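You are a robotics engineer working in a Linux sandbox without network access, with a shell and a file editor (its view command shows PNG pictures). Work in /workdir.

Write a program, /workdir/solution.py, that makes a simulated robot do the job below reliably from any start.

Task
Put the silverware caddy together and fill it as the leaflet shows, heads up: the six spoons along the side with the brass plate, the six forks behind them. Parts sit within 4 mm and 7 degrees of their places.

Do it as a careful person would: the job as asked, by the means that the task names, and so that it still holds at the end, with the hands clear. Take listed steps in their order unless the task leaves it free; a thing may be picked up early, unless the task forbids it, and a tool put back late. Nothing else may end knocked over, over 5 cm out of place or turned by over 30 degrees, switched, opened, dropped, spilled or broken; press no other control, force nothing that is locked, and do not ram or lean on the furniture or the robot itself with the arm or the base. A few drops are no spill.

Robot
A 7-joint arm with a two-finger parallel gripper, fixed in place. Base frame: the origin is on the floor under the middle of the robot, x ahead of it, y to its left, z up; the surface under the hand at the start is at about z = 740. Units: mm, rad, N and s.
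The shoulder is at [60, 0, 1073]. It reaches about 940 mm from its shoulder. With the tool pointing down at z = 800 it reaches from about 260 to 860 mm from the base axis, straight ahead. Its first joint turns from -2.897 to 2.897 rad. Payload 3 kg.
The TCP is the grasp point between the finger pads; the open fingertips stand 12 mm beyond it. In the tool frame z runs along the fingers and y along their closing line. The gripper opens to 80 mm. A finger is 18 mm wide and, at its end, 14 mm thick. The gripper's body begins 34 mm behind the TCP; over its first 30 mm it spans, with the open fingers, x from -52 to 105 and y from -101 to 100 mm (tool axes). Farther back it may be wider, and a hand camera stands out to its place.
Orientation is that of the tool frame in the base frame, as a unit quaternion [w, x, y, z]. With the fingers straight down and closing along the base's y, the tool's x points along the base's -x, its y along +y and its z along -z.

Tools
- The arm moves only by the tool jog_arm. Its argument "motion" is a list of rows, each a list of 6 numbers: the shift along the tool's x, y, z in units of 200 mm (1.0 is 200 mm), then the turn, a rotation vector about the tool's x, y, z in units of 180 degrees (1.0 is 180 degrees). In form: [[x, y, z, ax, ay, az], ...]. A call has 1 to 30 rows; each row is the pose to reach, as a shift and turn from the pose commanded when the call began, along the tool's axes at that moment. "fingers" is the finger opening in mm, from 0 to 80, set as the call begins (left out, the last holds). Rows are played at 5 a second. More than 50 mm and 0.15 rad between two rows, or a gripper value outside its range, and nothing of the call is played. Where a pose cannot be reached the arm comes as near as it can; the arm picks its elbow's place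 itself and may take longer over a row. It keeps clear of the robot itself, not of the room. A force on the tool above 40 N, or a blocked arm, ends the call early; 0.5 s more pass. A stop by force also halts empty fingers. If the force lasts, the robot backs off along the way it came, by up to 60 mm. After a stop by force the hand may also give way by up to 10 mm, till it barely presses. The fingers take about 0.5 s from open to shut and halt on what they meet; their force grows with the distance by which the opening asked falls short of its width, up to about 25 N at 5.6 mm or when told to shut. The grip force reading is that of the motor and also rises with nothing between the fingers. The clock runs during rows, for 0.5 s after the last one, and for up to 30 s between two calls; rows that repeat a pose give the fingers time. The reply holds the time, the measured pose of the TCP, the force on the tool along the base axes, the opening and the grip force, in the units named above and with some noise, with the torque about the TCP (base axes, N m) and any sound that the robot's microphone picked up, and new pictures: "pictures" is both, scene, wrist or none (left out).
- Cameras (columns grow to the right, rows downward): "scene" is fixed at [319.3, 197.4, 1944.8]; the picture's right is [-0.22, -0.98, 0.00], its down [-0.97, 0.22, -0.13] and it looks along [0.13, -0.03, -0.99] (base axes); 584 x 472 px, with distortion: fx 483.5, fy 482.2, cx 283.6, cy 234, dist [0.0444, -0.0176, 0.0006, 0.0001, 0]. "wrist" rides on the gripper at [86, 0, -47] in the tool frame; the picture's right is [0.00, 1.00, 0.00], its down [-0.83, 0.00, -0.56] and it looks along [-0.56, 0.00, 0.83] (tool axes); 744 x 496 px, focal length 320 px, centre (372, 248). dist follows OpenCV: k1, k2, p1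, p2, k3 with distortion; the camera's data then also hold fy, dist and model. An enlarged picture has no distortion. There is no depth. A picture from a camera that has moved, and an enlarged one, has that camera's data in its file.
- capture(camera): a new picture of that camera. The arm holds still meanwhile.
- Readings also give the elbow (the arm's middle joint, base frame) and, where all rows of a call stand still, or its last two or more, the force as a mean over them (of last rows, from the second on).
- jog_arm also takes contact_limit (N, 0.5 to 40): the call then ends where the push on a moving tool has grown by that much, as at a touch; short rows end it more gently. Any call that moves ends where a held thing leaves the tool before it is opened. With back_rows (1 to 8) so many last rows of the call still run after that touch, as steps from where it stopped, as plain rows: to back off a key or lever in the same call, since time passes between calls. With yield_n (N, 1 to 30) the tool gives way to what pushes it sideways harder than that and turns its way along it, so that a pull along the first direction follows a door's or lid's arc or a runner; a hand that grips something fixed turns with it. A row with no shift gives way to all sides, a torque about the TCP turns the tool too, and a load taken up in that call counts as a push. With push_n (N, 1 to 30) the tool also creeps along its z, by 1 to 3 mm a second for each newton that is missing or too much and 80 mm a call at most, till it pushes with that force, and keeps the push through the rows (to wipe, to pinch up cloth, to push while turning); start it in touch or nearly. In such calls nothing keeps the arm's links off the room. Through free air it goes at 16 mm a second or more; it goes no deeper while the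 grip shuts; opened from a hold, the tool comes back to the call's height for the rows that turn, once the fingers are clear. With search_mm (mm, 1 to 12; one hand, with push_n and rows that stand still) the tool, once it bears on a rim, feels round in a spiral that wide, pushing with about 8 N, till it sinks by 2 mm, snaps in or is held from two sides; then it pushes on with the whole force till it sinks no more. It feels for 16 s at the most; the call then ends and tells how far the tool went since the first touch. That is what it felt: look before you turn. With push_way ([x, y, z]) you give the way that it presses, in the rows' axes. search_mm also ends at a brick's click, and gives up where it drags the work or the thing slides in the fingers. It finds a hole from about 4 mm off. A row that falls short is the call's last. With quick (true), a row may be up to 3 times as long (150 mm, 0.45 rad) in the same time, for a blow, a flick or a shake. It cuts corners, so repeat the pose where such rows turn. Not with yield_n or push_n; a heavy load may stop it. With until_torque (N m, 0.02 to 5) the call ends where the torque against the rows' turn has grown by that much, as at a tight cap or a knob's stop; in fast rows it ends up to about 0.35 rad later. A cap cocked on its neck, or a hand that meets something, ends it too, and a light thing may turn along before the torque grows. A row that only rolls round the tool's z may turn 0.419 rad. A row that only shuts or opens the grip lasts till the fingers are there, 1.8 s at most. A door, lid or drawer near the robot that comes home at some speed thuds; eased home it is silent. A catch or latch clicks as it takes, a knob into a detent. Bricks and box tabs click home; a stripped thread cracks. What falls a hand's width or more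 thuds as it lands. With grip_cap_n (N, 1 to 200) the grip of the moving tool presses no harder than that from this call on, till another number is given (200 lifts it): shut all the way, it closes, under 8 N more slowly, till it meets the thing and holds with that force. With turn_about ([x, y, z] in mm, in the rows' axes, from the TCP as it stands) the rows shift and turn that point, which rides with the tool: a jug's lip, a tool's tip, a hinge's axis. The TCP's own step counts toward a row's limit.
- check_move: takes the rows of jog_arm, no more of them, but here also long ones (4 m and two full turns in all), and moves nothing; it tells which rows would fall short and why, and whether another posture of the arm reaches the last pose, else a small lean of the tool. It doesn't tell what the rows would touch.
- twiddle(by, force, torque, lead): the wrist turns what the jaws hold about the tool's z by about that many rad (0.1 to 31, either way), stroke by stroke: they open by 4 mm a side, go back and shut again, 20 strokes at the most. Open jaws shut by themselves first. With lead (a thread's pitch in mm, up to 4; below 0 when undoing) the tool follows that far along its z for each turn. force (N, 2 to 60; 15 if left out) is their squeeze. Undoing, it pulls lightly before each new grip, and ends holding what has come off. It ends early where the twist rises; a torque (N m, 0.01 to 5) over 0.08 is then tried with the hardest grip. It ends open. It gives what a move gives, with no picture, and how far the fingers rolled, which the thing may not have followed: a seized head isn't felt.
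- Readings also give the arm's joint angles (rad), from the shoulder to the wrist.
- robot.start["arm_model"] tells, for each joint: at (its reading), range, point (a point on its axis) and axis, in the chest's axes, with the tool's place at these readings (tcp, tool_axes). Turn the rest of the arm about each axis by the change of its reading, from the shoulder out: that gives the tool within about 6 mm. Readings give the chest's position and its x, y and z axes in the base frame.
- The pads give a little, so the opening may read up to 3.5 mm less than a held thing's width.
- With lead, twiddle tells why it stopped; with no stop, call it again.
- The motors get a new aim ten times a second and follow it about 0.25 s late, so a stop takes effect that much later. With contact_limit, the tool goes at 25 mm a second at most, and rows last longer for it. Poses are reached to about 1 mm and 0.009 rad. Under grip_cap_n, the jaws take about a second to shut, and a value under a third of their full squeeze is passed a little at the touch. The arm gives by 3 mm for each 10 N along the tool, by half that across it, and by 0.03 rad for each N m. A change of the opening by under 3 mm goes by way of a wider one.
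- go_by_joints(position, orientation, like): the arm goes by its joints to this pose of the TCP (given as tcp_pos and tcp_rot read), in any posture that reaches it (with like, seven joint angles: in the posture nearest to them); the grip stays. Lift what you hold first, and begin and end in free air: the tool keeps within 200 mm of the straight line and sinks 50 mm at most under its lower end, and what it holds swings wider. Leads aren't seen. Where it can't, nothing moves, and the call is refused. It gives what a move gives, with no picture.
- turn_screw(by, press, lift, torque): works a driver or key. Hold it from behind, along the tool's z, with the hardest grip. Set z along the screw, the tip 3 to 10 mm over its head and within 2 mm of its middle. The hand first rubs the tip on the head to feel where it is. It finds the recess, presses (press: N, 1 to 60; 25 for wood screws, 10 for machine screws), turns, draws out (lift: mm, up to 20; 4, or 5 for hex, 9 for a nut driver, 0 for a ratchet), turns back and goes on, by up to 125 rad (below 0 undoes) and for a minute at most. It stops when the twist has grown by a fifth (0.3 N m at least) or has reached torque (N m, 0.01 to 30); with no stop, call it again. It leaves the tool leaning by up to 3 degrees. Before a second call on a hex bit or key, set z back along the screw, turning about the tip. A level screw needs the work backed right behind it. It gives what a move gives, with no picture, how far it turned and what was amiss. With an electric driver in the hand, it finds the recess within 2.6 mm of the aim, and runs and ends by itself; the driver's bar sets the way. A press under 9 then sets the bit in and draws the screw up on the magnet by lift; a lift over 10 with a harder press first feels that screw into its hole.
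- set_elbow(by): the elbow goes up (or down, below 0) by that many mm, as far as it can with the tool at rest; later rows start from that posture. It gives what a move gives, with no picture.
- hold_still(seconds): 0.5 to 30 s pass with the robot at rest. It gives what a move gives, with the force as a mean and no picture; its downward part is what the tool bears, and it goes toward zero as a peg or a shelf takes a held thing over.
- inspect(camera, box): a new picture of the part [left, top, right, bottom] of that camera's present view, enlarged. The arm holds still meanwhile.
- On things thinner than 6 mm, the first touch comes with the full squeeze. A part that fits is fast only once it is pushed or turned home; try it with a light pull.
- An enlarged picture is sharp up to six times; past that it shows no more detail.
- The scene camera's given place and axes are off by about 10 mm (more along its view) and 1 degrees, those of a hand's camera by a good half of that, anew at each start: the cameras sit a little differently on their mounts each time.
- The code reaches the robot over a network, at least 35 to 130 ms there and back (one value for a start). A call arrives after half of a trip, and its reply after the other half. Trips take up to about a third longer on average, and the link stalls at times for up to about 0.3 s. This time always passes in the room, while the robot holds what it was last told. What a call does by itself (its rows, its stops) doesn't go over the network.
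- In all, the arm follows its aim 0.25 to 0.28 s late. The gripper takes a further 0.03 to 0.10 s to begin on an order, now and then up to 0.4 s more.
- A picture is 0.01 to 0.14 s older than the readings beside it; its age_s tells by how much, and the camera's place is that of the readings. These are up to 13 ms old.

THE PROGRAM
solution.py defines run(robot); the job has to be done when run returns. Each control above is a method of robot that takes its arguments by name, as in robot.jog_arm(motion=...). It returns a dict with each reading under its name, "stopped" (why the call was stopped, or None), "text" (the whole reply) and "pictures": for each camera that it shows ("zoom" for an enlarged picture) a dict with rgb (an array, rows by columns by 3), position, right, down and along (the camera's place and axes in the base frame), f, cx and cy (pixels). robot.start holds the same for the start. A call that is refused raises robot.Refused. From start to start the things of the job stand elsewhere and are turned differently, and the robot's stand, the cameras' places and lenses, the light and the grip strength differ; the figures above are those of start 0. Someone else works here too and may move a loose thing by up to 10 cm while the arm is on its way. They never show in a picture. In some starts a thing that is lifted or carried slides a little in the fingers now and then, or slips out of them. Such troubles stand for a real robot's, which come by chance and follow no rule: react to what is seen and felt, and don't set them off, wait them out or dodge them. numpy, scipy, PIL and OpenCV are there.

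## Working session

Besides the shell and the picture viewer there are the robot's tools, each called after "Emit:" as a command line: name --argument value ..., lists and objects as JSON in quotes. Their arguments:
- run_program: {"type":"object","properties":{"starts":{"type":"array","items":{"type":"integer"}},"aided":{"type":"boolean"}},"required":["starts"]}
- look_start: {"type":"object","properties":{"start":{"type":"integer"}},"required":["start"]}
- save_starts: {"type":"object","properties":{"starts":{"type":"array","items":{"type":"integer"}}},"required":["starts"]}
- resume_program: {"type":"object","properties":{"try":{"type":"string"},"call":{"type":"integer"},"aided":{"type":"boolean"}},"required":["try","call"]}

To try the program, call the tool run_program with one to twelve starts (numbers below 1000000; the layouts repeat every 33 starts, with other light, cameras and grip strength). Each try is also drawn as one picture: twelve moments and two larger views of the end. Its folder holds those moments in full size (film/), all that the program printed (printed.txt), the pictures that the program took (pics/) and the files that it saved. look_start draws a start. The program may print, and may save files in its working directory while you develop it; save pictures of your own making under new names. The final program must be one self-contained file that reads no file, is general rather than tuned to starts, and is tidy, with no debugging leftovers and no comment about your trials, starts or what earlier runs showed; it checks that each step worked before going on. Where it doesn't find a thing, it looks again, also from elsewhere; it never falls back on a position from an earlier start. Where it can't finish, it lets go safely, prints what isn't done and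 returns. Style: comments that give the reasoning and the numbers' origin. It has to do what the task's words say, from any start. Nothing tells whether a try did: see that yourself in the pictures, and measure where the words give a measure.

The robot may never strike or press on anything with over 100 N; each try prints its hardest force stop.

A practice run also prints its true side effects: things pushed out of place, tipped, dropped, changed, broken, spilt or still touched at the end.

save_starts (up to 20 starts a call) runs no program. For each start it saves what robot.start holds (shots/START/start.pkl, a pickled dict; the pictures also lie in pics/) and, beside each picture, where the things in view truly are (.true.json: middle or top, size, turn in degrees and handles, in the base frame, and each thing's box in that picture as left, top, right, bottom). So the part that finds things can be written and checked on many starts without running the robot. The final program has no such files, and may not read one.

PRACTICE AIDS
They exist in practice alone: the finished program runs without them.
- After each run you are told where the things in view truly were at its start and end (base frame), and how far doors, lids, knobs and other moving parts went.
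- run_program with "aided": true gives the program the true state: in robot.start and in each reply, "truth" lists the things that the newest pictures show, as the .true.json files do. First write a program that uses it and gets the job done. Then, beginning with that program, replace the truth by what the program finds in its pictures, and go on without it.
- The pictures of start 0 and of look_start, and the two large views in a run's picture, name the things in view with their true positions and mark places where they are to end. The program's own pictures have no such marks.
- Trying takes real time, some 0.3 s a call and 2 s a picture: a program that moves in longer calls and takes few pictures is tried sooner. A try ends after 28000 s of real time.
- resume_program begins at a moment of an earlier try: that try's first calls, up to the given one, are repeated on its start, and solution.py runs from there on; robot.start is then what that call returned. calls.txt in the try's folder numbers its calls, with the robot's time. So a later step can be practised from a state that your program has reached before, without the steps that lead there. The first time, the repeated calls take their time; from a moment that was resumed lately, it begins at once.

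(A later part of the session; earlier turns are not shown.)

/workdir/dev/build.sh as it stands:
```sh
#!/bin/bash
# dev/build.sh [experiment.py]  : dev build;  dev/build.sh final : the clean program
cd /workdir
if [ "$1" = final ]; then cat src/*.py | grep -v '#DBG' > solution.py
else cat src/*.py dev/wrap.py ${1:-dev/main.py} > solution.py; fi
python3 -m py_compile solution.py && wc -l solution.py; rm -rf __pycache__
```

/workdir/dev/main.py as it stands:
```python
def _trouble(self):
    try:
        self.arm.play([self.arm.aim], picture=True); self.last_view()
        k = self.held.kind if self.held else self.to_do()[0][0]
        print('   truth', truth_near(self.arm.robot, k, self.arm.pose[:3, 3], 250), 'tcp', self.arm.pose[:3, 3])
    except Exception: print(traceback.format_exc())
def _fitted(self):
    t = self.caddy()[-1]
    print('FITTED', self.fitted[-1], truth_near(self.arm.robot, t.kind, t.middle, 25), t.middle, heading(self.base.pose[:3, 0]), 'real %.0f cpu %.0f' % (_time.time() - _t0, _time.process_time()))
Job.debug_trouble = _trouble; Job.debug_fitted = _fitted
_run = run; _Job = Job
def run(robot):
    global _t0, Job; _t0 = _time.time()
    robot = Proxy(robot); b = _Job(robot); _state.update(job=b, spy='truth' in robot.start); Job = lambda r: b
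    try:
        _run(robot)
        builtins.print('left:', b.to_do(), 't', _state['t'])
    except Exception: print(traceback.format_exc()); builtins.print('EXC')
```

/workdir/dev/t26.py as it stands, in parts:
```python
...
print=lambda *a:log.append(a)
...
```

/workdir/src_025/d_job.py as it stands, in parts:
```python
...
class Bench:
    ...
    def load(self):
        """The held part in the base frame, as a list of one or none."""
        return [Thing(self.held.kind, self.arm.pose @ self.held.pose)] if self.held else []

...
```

```bash
cd /workdir; cp solution.py dev/solution_026.py; ls runs/026_start18 runs/026_start18/pics | head -30; tail -60 runs/026_start18/calls.txt | cut -c1-260
```

```text
runs/026_start18:
calls.txt
film
film.png
pics
printed.txt
solution.py

runs/026_start18/pics:
000_scene.json
000_scene.png
000_wrist.json
000_wrist.png
001_wrist.json
001_wrist.png
002_wrist.json
002_wrist.png
004_wrist.json
004_wrist.png
005_wrist.json
005_wrist.png
007_wrist.json
007_wrist.png
008_wrist.json
008_wrist.png
010_wrist.json
010_wrist.png
011_wrist.json
011_wrist.png
018_wrist.json
509 1566.3 s jog_arm
510 1575.4 s jog_arm
511 1577.2 s jog_arm
512 1578.2 s jog_arm
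513 1579.5 s jog_arm
514 1580.7 s jog_arm
515 1587.7 s jog_arm
516 1589.6 s jog_arm
517 1595.7 s go_by_joints
518 1599.0 s jog_arm
519 1601.6 s jog_arm
520 1604.6 s jog_arm
521 1605.4 s go_by_joints
522 1611.1 s jog_arm
523 1620.3 s jog_arm
524 1622.1 s jog_arm
525 1623.1 s jog_arm
526 1624.4 s jog_arm
527 1625.6 s jog_arm
528 1627.7 s jog_arm
529 1628.6 s jog_arm
530 1634.8 s go_by_joints
531 1638.1 s jog_arm
532 1640.7 s jog_arm
533 1643.8 s jog_arm
534 1644.6 s go_by_joints
535 1650.3 s jog_arm
536 1660.8 s jog_arm
537 1662.7 s jog_arm
538 1664.4 s jog_arm
539 1665.8 s jog_arm
540 1666.9 s jog_arm
541 1669.0 s jog_arm
542 1669.9 s jog_arm
543 1676.1 s go_by_joints
544 1679.5 s jog_arm
545 1682.2 s jog_arm
546 1685.4 s jog_arm
547 1686.2 s go_by_joints
548 1691.9 s jog_arm
549 1702.4 s jog_arm
550 1705.0 s jog_arm
551 1706.0 s jog_arm
552 1707.3 s jog_arm
553 1708.5 s jog_arm
554 1710.7 s jog_arm
555 1711.7 s jog_arm
556 1717.9 s go_by_joints
557 1721.2 s jog_arm
558 1723.9 s jog_arm
559 1727.0 s jog_arm
560 1727.8 s go_by_joints
561 1733.5 s jog_arm
562 1743.5 s jog_arm
563 1745.6 s jog_arm
564 1752.8 s jog_arm
565 1754.8 s jog_arm
566 1757.1 s jog_arm
567 1760.4 s jog_arm
568 1766.7 s go_by_joints
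```

View /workdir/runs/026_start18/film.png

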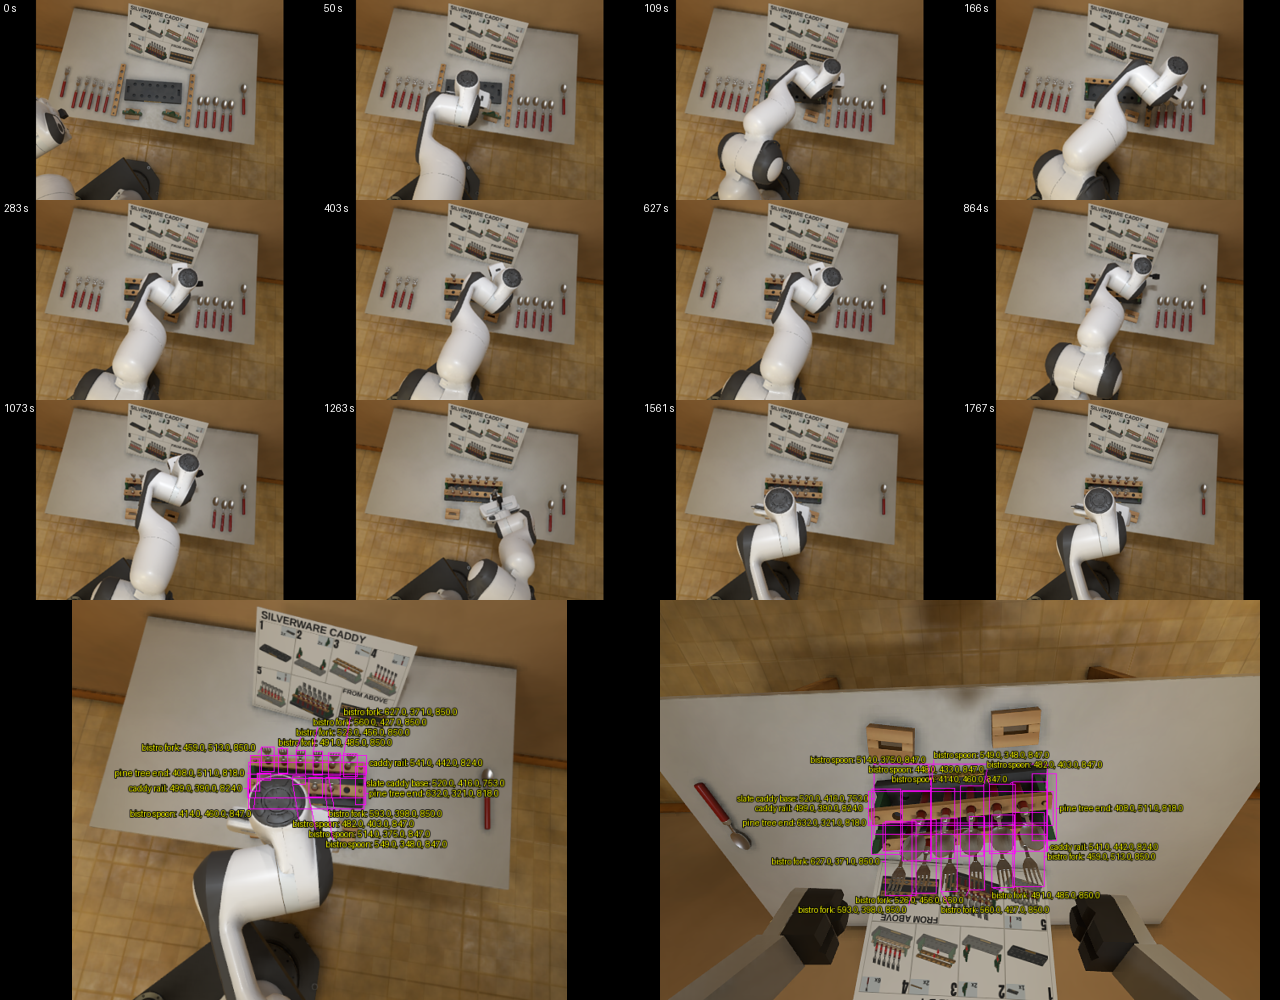

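View /workdir/runs/026_start16/film.png

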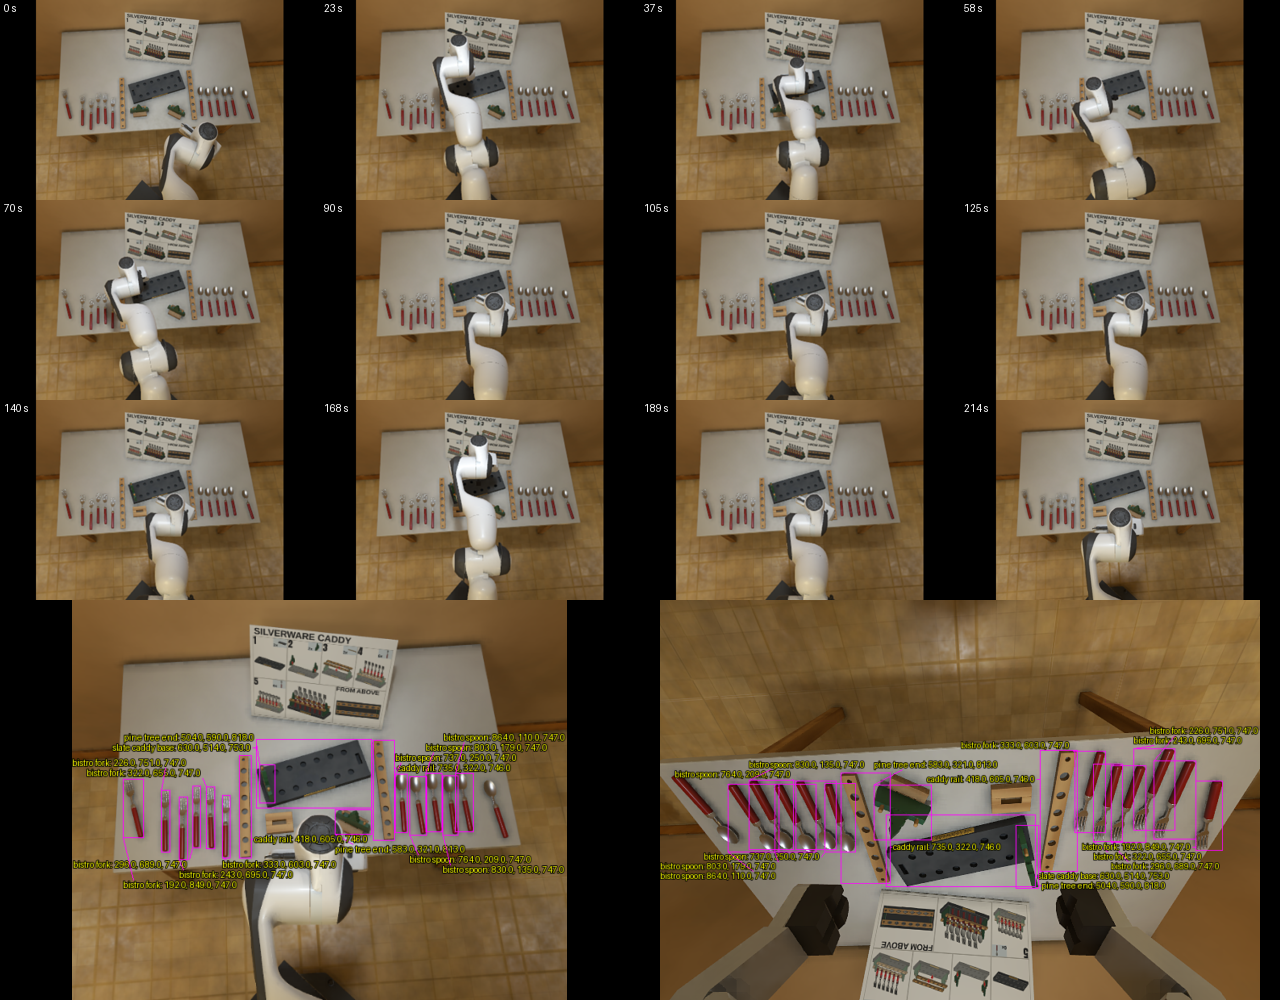

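```bash
cd /workdir; ls dev; cat dev/lay.py; cat dev/t26.py; cat dev/off.py; python3 - <<'EOF'
import json,numpy as np
for n in (522,523,535,536,548,549):
    try:
        d=json.load(open('runs/026_start18/pics/%03d_wrist.json'%n)); print(n,d)
    except Exception as e: print(n,e)
EOF
```

```text
build.sh
cls.pkl
cues.pkl
e1.py
e10.py
e2.py
e3.py
e4.py
e5.py
e6.py
e7.py
e8.py
e9.py
lay.py
lint.py
list.py
m.png
m1.png
m2.py
m3.py
main.py
meas.py
mont.py
mounts.pkl
moved.py
off.py
rep.py
rep.sh
scenes.png
show.py
sim.py
solution_026.py
src_pinch
sub.py
t1.py
t10.py
t11.py
t12.py
t13.py
t14.py
t15.py
t16.py
t17.py
t18.py
t19.py
t2.py
t20.py
t21.py
t22.py
t23.py
t24.py
t25.py
t26.py
t27.py
t28.py
t29.py
t3.py
t4.py
t5.py
t6.py
t7.py
t8.py
t9.py
wrap.py
x1.py
x2.py
x3.py
x4.py
xlib.py
exec(open('/workdir/dev/off.py').read())
import json
class Fake:
    def __init__(s,st): s.start=st
def layout(S):
    st=pickle.load(open(f'/workdir/shots/{S}/start.pkl','rb')); T={}
    for f in glob.glob(f'/workdir/shots/{S}/**/*.true.json',recursive=True):
        t=json.load(open(f)); t=t['things'] if isinstance(t,dict) else t
        for x in t: T[(x['name'],tuple(x['centre']))]=x
    j=Job(Fake(st))
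    for x in T.values():
        k=x['name'].split()[-1]; c=np.array(x['centre'],float)
        if k=='base': j.base=Thing(k,shift(*c+[0,0,13])@turn(z=x['yaw']))
        elif k=='end': j.loose.append(Thing(k,shift(*c-[0,0,52])@turn(z=x['yaw'])))
        elif k=='rail': j.loose.append(Thing(k,shift(*c-[0,0,6])@turn(z=x['yaw'])))
        elif k in CUTLERY: j.loose.append(Thing(k,lying_pose(np.append(c[:2],747.5)-direction(x['yaw']+90)*(95 if k=='fork' else 92.5),x['yaw']+90)))
    return j
if __name__=='__main__' and len(sys.argv)==1:
    ims=[]
    for S in range(12):
        j=layout(S); a=j.arm; b=a.bearing(j.base.middle); K=inverse(shift(*a.shoulder)@turn(z=b))
        im=np.full((270,500,3),255,np.uint8); P=lambda p:tuple((np.array([250,400])-carry(K,p)[[1,0]]*0.38).astype(int).tolist())
        for r in (747,790,853): cv2.circle(im,(250,400),int(r*.38),(200,200,200))
        for t in j.things():
            for s in t.shape.solids: cv2.fillConvexPoly(im,cv2.convexHull(np.array([P(p) for p in carry(t.pose,s.corners)])),{'fork':(0,150,150),'spoon':(200,0,200),'base':(60,60,60),'end':(0,150,0),'rail':(200,150,50)}[t.kind])
        cv2.putText(im,str(S),(4,14),0,.5,(255,0,0)); ims.append(im)
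        print(S,[sum(t.kind==k for t in j.loose) for k in ('end','rail','fork','spoon')],'base r %.0f yaw %.0f'%(a.radius(j.base.middle),wrap(heading(j.base.pose[:3,1])-b)),'handle r',sorted(int(a.radius(carry(t.pose,[0,0,20]))) for t in j.loose if t.kind in CUTLERY)[-3:],'shoulder z %.0f'%a.shoulder[2])
    sheet(ims,3)
__name__='x'
exec(open('/workdir/dev/lay.py').read())
_p=print
j=layout(8); log=[]
print=lambda *a:log.append(a)
for place in PLACES[:4]:
    k=place[0]; t=[t for t in j.loose if t.kind==k][0]; j.loose.remove(t); j.fitted.append(place)
    if k=='end': j.holders.append(Thing('holder',t.pose))
    else: j.vacated.append(t)
j.vacated+=j.loose; j.loose=[]
def fake(*a): raise KeyError
j.grasp=fake
for r in (833,850,860,870):
    row=[]
    for off in (0,30,50,70,90,-50,-70):
        t=Thing('spoon',lying_pose(j.arm.around(5,r,747.5),5+off)); j.loose=[t]
        try: j.bring_near(t)
        except KeyError: row.append('%d/%d/%d/%d>r%.0f'%(*log[-1][4:],j.arm.radius(log[-1][3])))
        except Trouble: row.append('FAIL')
    _p(r,*['%-21s'%x for x in row],flush=True)
# offline helpers: loads the source parts into one namespace
import glob,pickle,sys,time
import numpy as np
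for f in sorted(glob.glob('/workdir/src/*.py')): exec(compile(open(f).read(),f,'exec'))
np.set_printoptions(precision=2,suppress=True,linewidth=170)
def tpose(r):
    w,x,y,z=r['tcp_rot']; T=shift(*r['tcp_pos']); T[:3,:3]=Rotation.from_quat([x,y,z,w]).as_matrix(); return T
def loadlog(run): return pickle.load(open(f'/workdir/runs/{run}/log.pkl','rb'))
def wviews(L,mount=None): return [View(r['pictures']['wrist'],tpose(r),r['width'],NOMINAL_MOUNT if mount is None else mount,740) for r in L if 'tcp_pos' in r and 'wrist' in r.get('pictures',{})]
def alltruth(L):
    d={}
    for r in L:
        t=r.get('truth',[]); t=t['things'] if isinstance(t,dict) else t
        for x in t: d[(x['name'],tuple(x['centre']))]=x
    return list(d.values())
def draw(view,things,scale=1,label=None):
    im=cv2.resize(np.clip(view.rgb,0,255).astype(np.uint8),None,fx=scale,fy=scale,interpolation=cv2.INTER_CUBIC)
    for t in things:
        P=[contour(view,s,t.pose)[0] for s in t.shape.solids]+[carry(t.pose,t.shape.rims[:,0])]
        col={'fork':(0,255,255),'spoon':(255,0,255)}.get(t.kind,(255,255,0))
        for p in view.project(np.vstack(P)):
            if abs(p).max()<3000: cv2.circle(im,tuple(int(round(v*16)) for v in (p+.5)*scale-.5),8,col,-1,cv2.LINE_AA,4)
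    if label: cv2.putText(im,label,(4,14),0,.5,(0,255,0),1)
    return im
def sheet(ims,cols,name='/workdir/dev/m.png',scale=1):
    h=max(i.shape[0] for i in ims); w=max(i.shape[1] for i in ims)
    W=np.zeros((h*((len(ims)+cols-1)//cols),w*cols,3),np.uint8)
    for k,i in enumerate(ims): W[(k//cols)*h:(k//cols)*h+i.shape[0],(k%cols)*w:(k%cols)*w+i.shape[1]]=i
    cv2.imwrite(name,cv2.resize(W,None,fx=scale,fy=scale,interpolation=cv2.INTER_AREA)[...,::-1])
def loadview(run,n):
    d=pickle.load(open(f'/workdir/runs/{run}/views/{int(n):04d}.pkl','rb'))
    v=View(dict(d['picture'],rgb=cv2.imdecode(d['png'],1)[...,::-1]),d['tool'],d['opening'],d['mount'],d['table'])
    v.opening=d["opening"]; v.ncaddy=d.get("ncaddy",5); v.things=[Thing(*t) for t in d["things"]]; v.load=[Thing(*t) for t in d['load']]; v.truth=d['truth']; v.n=int(n); return v
def viewlist(run): return sorted(int(f[-8:-4]) for f in glob.glob(f'/workdir/runs/{run}/views/*.pkl'))
522 [Errno 2] No such file or directory: 'runs/026_start18/pics/522_wrist.json'
523 [Errno 2] No such file or directory: 'runs/026_start18/pics/523_wrist.json'
535 [Errno 2] No such file or directory: 'runs/026_start18/pics/535_wrist.json'
536 {'position': [439.8, 342.6, 1077.1], 'right': [-0.668, 0.7442, 0.004], 'down': [0.6454, 0.5765, 0.5012], 'along': [0.3707, 0.3372, -0.8653], 'f': 320.4, 'cx': 372.0, 'cy': 248.0, 'age_s': 0.046}
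548 [Errno 2] No such file or directory: 'runs/026_start18/pics/548_wrist.json'
549 [Errno 2] No such file or directory: 'runs/026_start18/pics/549_wrist.json'
```

Emit:
save_starts --starts '[12,13,14,15,16,17,18,19,20,21]'

```text
shots/12: start.pkl, pics/000_scene.true.json, pics/000_wrist.true.json
shots/13: start.pkl, pics/000_scene.true.json, pics/000_wrist.true.json
shots/14: start.pkl, pics/000_scene.true.json, pics/000_wrist.true.json
shots/15: start.pkl, pics/000_scene.true.json, pics/000_wrist.true.json
shots/16: start.pkl, pics/000_scene.true.json, pics/000_wrist.true.json
shots/17: start.pkl, pics/000_scene.true.json, pics/000_wrist.true.json
shots/18: start.pkl, pics/000_scene.true.json, pics/000_wrist.true.json
shots/19: start.pkl, pics/000_scene.true.json, pics/000_wrist.true.json
shots/20: start.pkl, pics/000_scene.true.json, pics/000_wrist.true.json
shots/21: start.pkl, pics/000_scene.true.json, pics/000_wrist.true.json
```

```bash
cd /workdir; dev/build.sh; cat dev/x4.py; sed -i 's/for S in range(12):/for S in range(22):/; s/sheet(ims,3)/sheet(ims,4,scale=0.7)/' dev/lay.py; python3 dev/lay.py
```

```text
1803 solution.py
def run(robot):
    a=A(robot); a.v=False
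    cp,cR=pose(robot.start); out=open('out.txt','w')
    def mv(p,R,step=40,hold=1,tag='',**kw):
        nonlocal cp,cR
        d=cR.T@(np.array(p)-cp); rv=Rot.from_matrix(cR.T@R).as_rotvec()
        n=int(max(np.linalg.norm(d)/step,np.linalg.norm(rv)/0.12))+1
        rows=[list(d*k/n/200)+list(rv*k/n/np.pi) for k in range(1,n+1)]; rows+=[rows[-1]]*hold
        r=robot.jog_arm(motion=rows,**kw); cp,cR=np.array(p,float),R
        mp,mR=pose(r); tip=mp+mR[:,2]*150-(cp+cR[:,2]*150)
        print(tag,r['time'],'err',mp-cp,'rot mrad',(Rot.from_matrix(mR@cR.T).as_rotvec()*1000).round(0),'tip',tip,'F',r.get('mean force',r['contact_force']),r['stopped'] or '',file=out)
        return r
    for P,yaw in (([600,-200,950],0),([450,450,950],120)):
        P=np.array(P,float); R=down(yaw)
        mv(P,R,tag='long')
        for i in range(3): mv(P,R,tag='still')
        for i in range(1,5): mv(P+[0.5*i,0,0],R,tag='x+.5')
        for i in range(3,-1,-1): mv(P+[0.5*i,0,0],R,tag='x-.5')
        for i in range(1,4): mv(P+[0,0.5*i,0],R,tag='y+.5')
        for i in range(1,5): mv(P+[0,1.5,-10*i],R,step=4,hold=0,tag='down10')
        mv(P,R,tag='up')
        for i in range(1,3): mv(P+[0,0,-20*i],R,hold=0,tag='down20 guarded',contact_limit=3)
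    mv([560,-380,800],down(0),tag='long')
    mv([700,-200,800],down(0),tag='long')
    mv([700,-200,765],down(0),tag='long',fingers=0)
    r=mv([700,-200,740],down(0),step=2,tag='touch',contact_limit=3); print(r['text'],file=out)
    cp,cR=pose(r)
    mv(cp,cR,tag='still'); mv(cp+[0,0,5],cR,tag='up5')
    r=mv([700,-200,740],down(0),step=1,tag='touch',contact_limit=1.5); print(r['text'],file=out)
    cp,cR=pose(r)
    mv(cp+[0,0,25],cR,tag='up25')
    r=robot.check_move(motion=[[-2,0,0,0,0,0]]); print(r,file=out)
    r=robot.check_move(motion=[[0.2,0,0,0,0,0]]); print(r,file=out)
    print(robot.start['arm_model'],file=out)
    print({k:v for k,v in robot.start['pictures']['wrist'].items() if k!='rgb'},file=out)
    import os; print(os.getcwd(),os.path.exists('/workdir/dev/xlib.py'),file=out)Traceback (most recent call last):
  File "/workdir/dev/lay.py", line 21, in <module>
    j=layout(S); a=j.arm; b=a.bearing(j.base.middle); K=inverse(shift(*a.shoulder)@turn(z=b))
  File "/workdir/dev/lay.py", line 10, in layout
    j=Job(Fake(st))
  File "/workdir/src/f_job.py", line 31, in __init__
    self.mishaps = Trouble, robot.Refused
                            ^^^^^^^^^^^^^
AttributeError: 'Fake' object has no attribute 'Refused'
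```

```bash
cd /workdir; sed -i 's/def __init__(s,st): s.start=st/Refused=KeyboardInterrupt\n    def __init__(s,st): s.start=st/' dev/lay.py; python3 dev/lay.py
```

```text
0 [2, 2, 6, 5] base r 565 yaw -12 handle r [658, 689, 831] shoulder z 1073
1 [2, 2, 6, 5] base r 595 yaw 0 handle r [613, 625, 704] shoulder z 1073
2 [2, 2, 6, 5] base r 732 yaw -3 handle r [685, 697, 750] shoulder z 1073
3 [2, 2, 6, 5] base r 657 yaw -3 handle r [658, 720, 742] shoulder z 1073
4 [2, 2, 6, 5] base r 675 yaw -1 handle r [637, 648, 759] shoulder z 1073
5 [2, 2, 6, 5] base r 713 yaw -7 handle r [685, 697, 744] shoulder z 1073
6 [2, 2, 6, 5] base r 631 yaw 18 handle r [663, 702, 798] shoulder z 1073
7 [2, 2, 6, 5] base r 688 yaw 0 handle r [685, 697, 756] shoulder z 1073
8 [2, 2, 6, 5] base r 690 yaw -2 handle r [685, 720, 774] shoulder z 1073
9 [2, 2, 6, 5] base r 616 yaw -13 handle r [612, 662, 767] shoulder z 1073
10 [2, 2, 6, 5] base r 694 yaw -17 handle r [663, 702, 810] shoulder z 1073
11 [2, 2, 6, 5] base r 565 yaw -166 handle r [579, 580, 698] shoulder z 1073
12 [2, 2, 6, 5] base r 657 yaw -4 handle r [696, 738, 757] shoulder z 1073
13 [2, 2, 6, 5] base r 619 yaw 167 handle r [612, 650, 678] shoulder z 1073
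14 [2, 2, 6, 5] base r 688 yaw -14 handle r [646, 683, 751] shoulder z 1073
15 [2, 2, 6, 5] base r 627 yaw -4 handle r [648, 660, 782] shoulder z 1073
16 [2, 2, 6, 5] base r 768 yaw 17 handle r [722, 756, 789] shoulder z 1073
17 [2, 2, 6, 5] base r 571 yaw -18 handle r [659, 715, 789] shoulder z 1073
18 [2, 2, 6, 5] base r 620 yaw 8 handle r [646, 683, 718] shoulder z 1073
19 [2, 2, 6, 5] base r 552 yaw -10 handle r [600, 640, 756] shoulder z 1073
20 [2, 2, 6, 5] base r 646 yaw -157 handle r [613, 625, 711] shoulder z 1073
21 [2, 2, 6, 5] base r 733 yaw -5 handle r [723, 770, 800] shoulder z 1073
```

Emit:
run_program --starts '[18,20]'

```text
start 18: the program ran to its end; ended at 1729 s after 576 calls; force stops 0; side effects: none; picture: runs/028_start18/film.png
truly, at the start (base frame, mm): slate caddy base middle [520.0, 416.0, 753.0], turned -40.0 degrees; pine tree end middle [344.0, 379.0, 813.0], turned -42.0 degrees; pine tree end middle [515.0, 239.0, 813.0], turned -53.0 degrees; caddy rail middle [364.0, 551.0, 746.0], turned 45.0 degrees; caddy rail middle [664.0, 251.0, 746.0], turned 45.0 degrees; bistro fork middle [286.0, 550.0, 747.0], turned -46.0 degrees; bistro fork middle [251.0, 584.0, 747.0], turned -43.0 degrees; bistro fork middle [226.0, 619.0, 747.0], turned -45.0 degrees; bistro fork middle [195.0, 655.0, 747.0], turned -47.0 degrees; bistro fork middle [156.0, 680.0, 747.0], turned -43.0 degrees; bistro fork middle [137.0, 774.0, 747.0], turned -42.0 degrees; bistro spoon middle [659.0, 164.0, 747.0], turned -47.0 degrees; bistro spoon middle [694.0, 138.0, 747.0], turned -43.0 degrees; bistro spoon middle [733.0, 108.0, 747.0], turned -45.0 degrees; bistro spoon middle [759.0, 64.0, 747.0], turned -47.0 degrees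; bistro spoon middle [793.0, 39.0, 747.0], turned -43.0 degrees
truly, at the end (base frame, mm): slate caddy base middle [520.0, 416.0, 753.0], turned -40.0 degrees; pine tree end middle [408.0, 512.0, 818.0], turned -130.0 degrees; pine tree end middle [632.0, 321.0, 818.0], turned -130.0 degrees; caddy rail middle [542.0, 443.0, 824.0], turned 139.0 degrees; caddy rail middle [498.0, 391.0, 824.0], turned 140.0 degrees; bistro fork middle [457.0, 513.0, 850.0], turned -40.0 degrees; bistro fork middle [491.0, 485.0, 850.0], turned -40.0 degrees; bistro fork middle [525.0, 458.0, 850.0], turned -41.0 degrees; bistro fork middle [560.0, 428.0, 850.0], turned -40.0 degrees; bistro fork middle [591.0, 400.0, 850.0], turned -40.0 degrees; bistro fork middle [624.0, 370.0, 850.0], turned -40.0 degrees; bistro spoon middle [415.0, 461.0, 847.0], turned -40.0 degrees; bistro spoon middle [448.0, 433.0, 847.0], turned -40.0 degrees; bistro spoon middle [481.0, 405.0, 847.0], turned -40.0 degrees; bistro spoon middle [514.0, 378.0, 847.0], turned -40.0 degrees; bistro spoon middle [548.0, 348.0, 847.0], turned -41.0 degrees
left: [('spoon', 110.0, -34.0)] t 1729.2

start 20: the program ran to its end; ended at 1640 s after 497 calls; force stops 0; side effects: none; picture: runs/028_start20/film.png
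truly, at the start (base frame, mm): slate caddy base middle [512.0, 462.0, 753.0], turned 159.0 degrees; pine tree end middle [335.0, 394.0, 813.0], turned -50.0 degrees; pine tree end middle [422.0, 261.0, 813.0], turned -78.0 degrees; caddy rail middle [286.0, 538.0, 746.0], turned 47.0 degrees; caddy rail middle [593.0, 251.0, 746.0], turned 45.0 degrees; bistro fork middle [212.0, 545.0, 747.0], turned -46.0 degrees; bistro fork middle [185.0, 587.0, 747.0], turned -46.0 degrees; bistro fork middle [155.0, 619.0, 747.0], turned -45.0 degrees; bistro fork middle [127.0, 657.0, 747.0], turned -46.0 degrees; bistro fork middle [85.0, 680.0, 747.0], turned -43.0 degrees; bistro fork middle [67.0, 767.0, 747.0], turned -41.0 degrees; bistro spoon middle [595.0, 183.0, 747.0], turned -46.0 degrees; bistro spoon middle [623.0, 138.0, 747.0], turned -43.0 degrees; bistro spoon middle [662.0, 108.0, 747.0], turned -45.0 degrees; bistro spoon middle [688.0, 64.0, 747.0], turned -46.0 degrees; bistro spoon middle [723.0, 39.0, 747.0], turned -43.0 degrees
truly, at the end (base frame, mm): slate caddy base middle [512.0, 462.0, 753.0], turned 159.0 degrees; pine tree end middle [375.0, 516.0, 818.0], turned -111.0 degrees; pine tree end middle [649.0, 409.0, 818.0], turned -111.0 degrees; caddy rail middle [525.0, 494.0, 824.0], turned -21.0 degrees; caddy rail middle [500.0, 431.0, 824.0], turned -22.0 degrees; bistro fork middle [398.0, 470.0, 850.0], turned 159.0 degrees; bistro fork middle [438.0, 454.0, 850.0], turned 159.0 degrees; bistro fork middle [479.0, 438.0, 850.0], turned 159.0 degrees; bistro fork middle [521.0, 423.0, 850.0], turned 159.0 degrees; bistro fork middle [562.0, 407.0, 850.0], turned 159.0 degrees; bistro fork middle [602.0, 391.0, 850.0], turned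 159.0 degrees; bistro spoon middle [423.0, 534.0, 847.0], turned 159.0 degrees; bistro spoon middle [463.0, 518.0, 847.0], turned 159.0 degrees; bistro spoon middle [504.0, 502.0, 847.0], turned 159.0 degrees; bistro spoon middle [545.0, 486.0, 847.0], turned 159.0 degrees; bistro spoon middle [585.0, 470.0, 847.0], turned 159.0 degrees
left: [] t 1640.4
```

```bash
cd /workdir; grep -n -B3 -A3 Trouble runs/028_start18/out.txt | cut -c1-200 | head -50;  grep -n -B3 -A3 Trouble runs/028_start20/out.txt | cut -c1-200 | head -30
```

```text
166-[467 1367s] stock ('spoon', 66.0, -34.0) 0 True
167-[467 1367s] FITTED ('spoon', 66.0, -34.0) [] [547.96 347.23 846.48] -40.28 real 1834 cpu 220
168-[470 1379s] bring near [920.73  67.11 747.7 ] to [791.6   37.03 747.7 ] 50 180 -30 0
169:[472 1390s] Trouble: the arm fell short of its aim.
170-[473 1391s]    truth [] tcp [891.   38.1 873.8]
171-[480 1407s] base 0.7 [0.66 0.71 0.  ]
172-[481 1411s] stock ('spoon', 110.0, -34.0) 0 False
173-[484 1420s] bring near [921.25  67.12 747.7 ] to [791.6   37.03 747.7 ] 50 180 -30 0
174:[486 1433s] Trouble: the arm fell short of its aim.
175-[487 1434s]    truth [] tcp [890.4  35.6 871.4]
176-[494 1455s] base 0.68 [0.7  0.16 0.  ]
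177-[495 1458s] stock ('spoon', 110.0, -34.0) 0 False
178-[498 1467s] bring near [920.81  66.9  747.7 ] to [791.6   37.03 747.7 ] 50 180 -30 0
179:[500 1480s] Trouble: the arm fell short of its aim.
180-[501 1480s]    truth [] tcp [889.1  34.6 870.9]
181-[508 1502s] base 0.69 [0.25 0.61 0.  ]
182-[509 1504s] stock ('spoon', 110.0, -34.0) 0 False
183-[512 1514s] bring near [920.99  67.25 747.7 ] to [791.6   37.03 747.7 ] 50 180 -30 0
184:[514 1525s] Trouble: the arm fell short of its aim.
185-[515 1525s]    truth [] tcp [893.   35.1 904.1]
186-[522 1542s] base 0.71 [0.57 0.25 0.  ]
187-[523 1544s] stock ('spoon', 110.0, -34.0) 0 False
188-[526 1554s] bring near [920.98  67.14 747.7 ] to [791.6   37.03 747.7 ] 50 180 -30 0
189:[528 1566s] Trouble: the arm fell short of its aim.
190-[529 1567s]    truth [] tcp [890.3  36.1 873. ]
191-[536 1589s] base 0.69 [0.45 0.42 0.  ]
192-[537 1592s] stock ('spoon', 110.0, -34.0) 0 False
193-[540 1602s] bring near [921.05  67.1  747.7 ] to [791.6   37.03 747.7 ] 50 180 -30 0
194:[542 1614s] Trouble: the arm fell short of its aim.
195-[543 1615s]    truth [] tcp [889.3  38.4 862. ]
196-[550 1636s] base 0.7 [0.72 0.42 0.  ]
197-[551 1639s] stock ('spoon', 110.0, -34.0) 0 False
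198-[554 1648s] bring near [921.03  66.85 747.7 ] to [791.6   37.03 747.7 ] 50 180 -30 0
199:[556 1660s] Trouble: the arm fell short of its aim.
200-[557 1660s]    truth [] tcp [889.2  36.4 860.9]
201-[564 1683s] base 0.67 [0.69 0.9  0.  ]
202-[565 1686s] stock ('spoon', 110.0, -34.0) 0 False
203-[568 1696s] bring near [921.31  66.98 747.7 ] to [791.6   37.03 747.7 ] 50 180 -30 0
204:[570 1708s] Trouble: the arm fell short of its aim.
205-[571 1708s]    truth [] tcp [892.9  35.5 908.8]
206-[573 1717s] stock ('fork', -110.0, 34.0) 0 None
207-[573 1717s] stock ('fork', -66.0, 34.0) 0 None
14-[27 95s] last look end 0.97 [-0.56  0.64  0.  ]
15-[31 103s] grasp end 11.8 [-0.62  0.31  0.  ]
16-[32 104s] held end 2 0.9 [-2.44 -0.21  3.66] [ 0.12  3.15 -0.08] [ 2.5  -0.4   3.56]
17:[33 108s] Trouble: the arm fell short of its aim.
18-[34 108s]    truth [] tcp [366.4 478.3 897.9]
19-[43 129s] base 0.99 [-0.27  0.27  0.  ]
20-[44 132s] choose 4.87 [ 0.  0. 90.] 74.69 10.14
--
36-[74 204s] FITTED ('rail', 0.0, 34.0) [] [500.09 430.59 824.4 ] 158.67 real 278 cpu 32
37-[75 207s] choose 3.63 [-55.    0.   14.5] -21.81 -72.5
38-[76 217s] last look rail 0.01 [ 0.65 -1.18  0.  ]
39:[78 225s] Trouble: the rail has been moved.
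40-[79 228s]    truth [] tcp [ 298.   559.4 1030.3]
41-[85 240s] base 0.97 [0.14 0.17 0.  ]
42-[86 244s] choose 3.22 [77.   0.  14.5] -17.09 -62.29
```

View /workdir/dev/m.png

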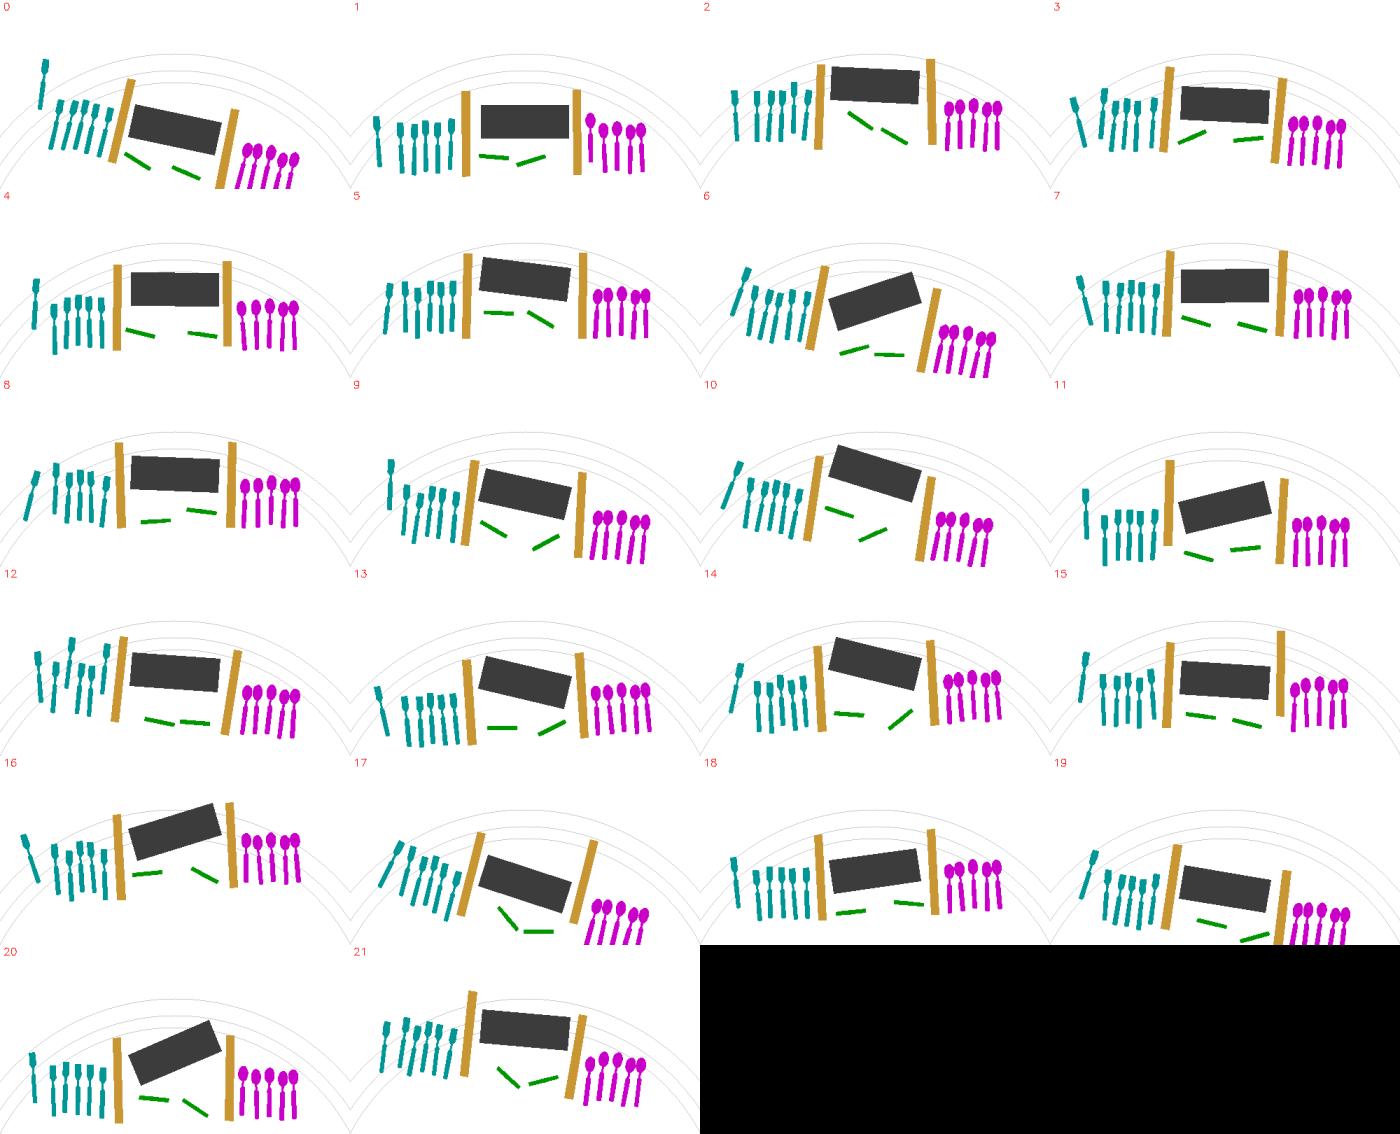

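```bash
cd /workdir; sed -n 467,474p runs/028_start18/calls.log | cut -c1-330; echo; sed -n 26,37p runs/028_start20/calls.log | cut -c1-330; python3 - <<'EOF'
import pickle,numpy as np
st=pickle.load(open('shots/18/start.pkl','rb')); m=st['arm_model']
for k,v in m.items(): print(k,v)
print(st['joint angles'],st['chest position'])
EOF
cat dev/sim.py
```

```text
467 jog_arm 20 {'fingers': 80.0, 'pictures': 'wrist'} -> 1366.7 [496.5, 309.5, 1029.6] [0.081, -0.304, 0.949, 0.026] F [0.22, 0.01, -0.05] T [-0.01, -0.01, -0.02] w 79.8 0.0  
468 jog_arm 11 {} -> 1369.7 [355.7, 269.1, 1150.2] [0.001, -0.358, 0.934, 0.0] F [-0.85, -0.52, -0.52] T [-0.02, -0.01, -0.01] w 79.8 0.1  
469 go_by_joints 0 {'position': [356.46414652646104, 268.3102386524347, 1150.2], 'orientation': [5.714096792644798e-17, -0.35940202676379507, 0.9331828240800815, 2.200702708416765e-17], 'like': [0.7352540507181535, -0.155, 0.372, 2.358, 0.07, 0.93, 1.497]} -> 1373.2 [356.7, 268.3, 1150.0] [0.0, -0.358, 0.934, 0.002] F [-0.6, -0.
470 jog_arm 25 {'fingers': 80.0, 'pictures': 'wrist'} -> 1378.9 [842.1, 59.7, 932.3] [-0.026, -0.042, 0.999, -0.002] F [0.9, 0.21, -0.09] T [0.02, -0.01, 0.0] w 79.8 0.1  
471 jog_arm 30 {'fingers': 24.0} -> 1387.9 [889.5, 37.4, 932.6] [-0.067, 0.928, 0.282, 0.234] F [-0.4, -0.4, 0.4] T [-0.02, -0.01, 0.0] w 23.6 0.2  
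472 jog_arm 9 {'fingers': 24.0, 'pictures': 'wrist'} -> 1389.9 [891.0, 38.0, 873.8] [-0.101, 0.884, 0.39, 0.238] F [0.2, -0.3, 0.3] T [0.02, -0.02, 0.01] w 23.6 0.1  {'out of reach, approached as far as the arm can': 'row 5 (row 5: joint 2, 7 at its end (1 is at the shoulder); short by 12.0 mm and 0.0 rad)'}
473 jog_arm 1 {'pictures': 'wrist'} -> 1390.7 [891.0, 38.1, 873.8] [-0.101, 0.884, 0.39, 0.238] F [-0.06, -0.12, -0.14] T [0.02, -0.02, 0.03] w 23.6 0.0  
474 jog_arm 2 {} -> 1391.7 [891.0, 38.1, 873.8] [-0.101, 0.884, 0.39, 0.238] F [0.05, -0.02, 0.14] T [-0.03, 0.0, -0.01] w 23.6 0.2  

26 jog_arm 15 {'fingers': 80.0, 'pictures': 'wrist'} -> 87.9 [296.7, 365.8, 982.2] [0.096, -0.338, 0.936, 0.033] F [0.1, -0.27, -0.17] T [0.02, 0.03, 0.0] w 80.2 0.1  
27 jog_arm 18 {'fingers': 40.0, 'pictures': 'wrist'} -> 95.4 [335.3, 394.9, 919.6] [-0.001, 0.904, -0.427, -0.001] F [0.45, 0.5, -0.98] T [-0.02, -0.01, 0.0] w 40.3 0.1  
28 jog_arm 3 {} -> 96.7 [334.1, 394.5, 898.0] [-0.001, 0.904, -0.427, -0.001] F [-0.1, 0.8, -1.3] T [-0.02, 0.01, 0.0] w 40.3 0.0  
29 jog_arm 1 {} -> 97.5 [334.9, 393.8, 898.1] [-0.002, 0.906, -0.423, -0.001] F [0.0, 0.0, -0.4] T [-0.02, -0.01, 0.01] w 40.3 0.0  
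30 jog_arm 16 {'contact_limit': 3.0} -> 101.4 [335.5, 393.8, 851.3] [0.004, 0.904, -0.427, -0.001] F [0.0, 0.6, -0.4] T [0.03, 0.01, 0.01] w 40.3 0.0  
31 jog_arm 3 {'fingers': 0.0} -> 102.8 [335.4, 393.9, 851.4] [0.003, 0.905, -0.426, 0.0] F [-0.08, 0.03, 0.18] T [0.01, 0.0, -0.01] w 11.8 22.1  
32 jog_arm 5 {'pictures': 'wrist'} -> 104.4 [334.4, 394.2, 878.3] [0.004, 0.905, -0.426, -0.001] F [0.6, -0.2, 0.2] T [-0.01, 0.03, -0.02] w 11.8 22.5  
33 jog_arm 13 {'pictures': 'wrist'} -> 107.5 [366.2, 478.0, 897.3] [0.017, -0.677, 0.736, 0.013] F [-0.1, 0.1, 0.1] T [0.02, 0.01, -0.03] w 11.8 21.8  {'out of reach, approached as far as the arm can': 'row 9 (row 9: joint 1 at its end (1 is at the shoulder); short by 8.0 mm and 0.052 rad)'}
34 jog_arm 1 {'pictures': 'wrist'} -> 108.3 [366.4, 478.3, 897.9] [0.017, -0.677, 0.735, 0.013] F [0.27, 0.17, -0.56] T [-0.03, -0.01, 0.02] w 11.8 21.7  
35 jog_arm 2 {} -> 109.4 [366.3, 478.3, 897.9] [0.017, -0.677, 0.735, 0.013] F [-0.07, -0.22, -0.27] T [0.02, 0.03, 0.03] w 11.8 21.9  
36 jog_arm 4 {} -> 110.8 [366.2, 477.8, 922.3] [0.017, -0.677, 0.735, 0.013] F [-0.3, 0.9, -1.3] T [0.01, -0.01, 0.01] w 11.8 22.1  
37 jog_arm 10 {} -> 113.5 [336.9, 391.9, 884.4] [-0.011, 0.904, -0.426, -0.024] F [-0.28, 0.14, -1.38] T [0.0, 0.0, 0.01] w 11.6 21.9  
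at [1.17251, -0.15568, 0.37193, 2.35794, 0.07034, 0.93009, 1.49802]
range [[-2.86234, 2.86234], [-1.72788, 1.72788], [-2.86234, 2.86234], [0.10472, 3.03687], [-2.86234, 2.86234], [-0.57596, 3.12414], [-3.64774, 2.07694]]
point [[60.0, 0.0, 0.0], [60.0, 0.0, 0.0], [41.0, -45.2, 312.2], [42.8, 36.4, 324.1], [62.9, 392.9, 160.5], [62.9, 392.9, 160.5], [69.3, 480.7, 53.5]]
axis [[0.0, 0.0, 1.0], [-0.9217, 0.3878, 0.0], [-0.0601, -0.1429, 0.9879], [-0.9979, 0.0304, -0.0564], [0.0581, 0.7995, -0.5978], [-0.9974, 0.0725, 0.0], [0.0, -0.0001, -1.0]]
slides [False, False, False, False, False, False, False]
tcp [69.3, 480.7, -46.5]
tool_axes [[-1.0, -0.0001, 0.0], [-0.0001, 1.0, -0.0001], [0.0, -0.0001, -1.0]]
[1.173, -0.155, 0.372, 2.358, 0.07, 0.93, 1.497] [-0.2, 0.0, 1072.9]
__name__='x'
exec(open('/workdir/dev/lay.py').read())
_p=print
for S in map(int,sys.argv[1:]):
    j=layout(S); out=[]; t0=time.time()
    print=lambda *a:None
    for place in PLACES[:4]:
        k=place[0]; t=[t for t in j.loose if t.kind==k][0]; j.loose.remove(t); j.fitted.append(place)
        if k=='end': j.holders.append(Thing('holder',t.pose))
        else: j.vacated.append(t)
    holes=[p for p in PLACES[4:] if abs(p[1])>100]
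    ms=[j.staging('spoon',h,handle_grip(90)) for h in holes]; out.append(str([(round(m,1),round(heading(s[:3,0]))) for m,s in ms]))
    hole=max(holes,key=lambda h:j.staging('spoon',h,handle_grip(90))[0]-j.arm.radius(carry(j.base.pose,[*h[1:],0]))/100)
    for place in [p for p in PLACES[4:] if p!=hole]+[hole]:
        k=place[0]; point=carry(j.base.pose,seat_of(place)[:3,3]); th=[t for t in j.loose if t.kind==k]
        if th:
            t=min(th,key=lambda t:(j.lifting_grip(t) is None,norm(t.middle-point))); g=j.lifting_grip(t); o=k[0]
            if g is None:
                def fake(piece,grip,*a): raise KeyError(grip[2,3])
                j.grasp=fake
                try: j.bring_near(t)
                except KeyError as e: o+='>%.0f'%e.args[0]
                except Trouble: o+='FAIL'
                g=handle_grip(90)
            j.loose.remove(t); j.vacated.append(t)
        else: o='-'
        m,s=j.staging(k,hole,g)
        hg=[min(j.arm.slack(raised(j.base.pose@q@h,r)) if j.arm.reaches(j.base.pose@q@h,-99) else -999 for q in (s,seat_of(place)) for r in (0,91)) for h in head_grips(k)]
        out.append(o+':%.0f/%.0f/%.0f'%(m,heading(s[:3,0]),max(hg))); j.fitted.append(place)
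    _p(S,'%.0fs'%(time.time()-t0),' '.join(out))
```

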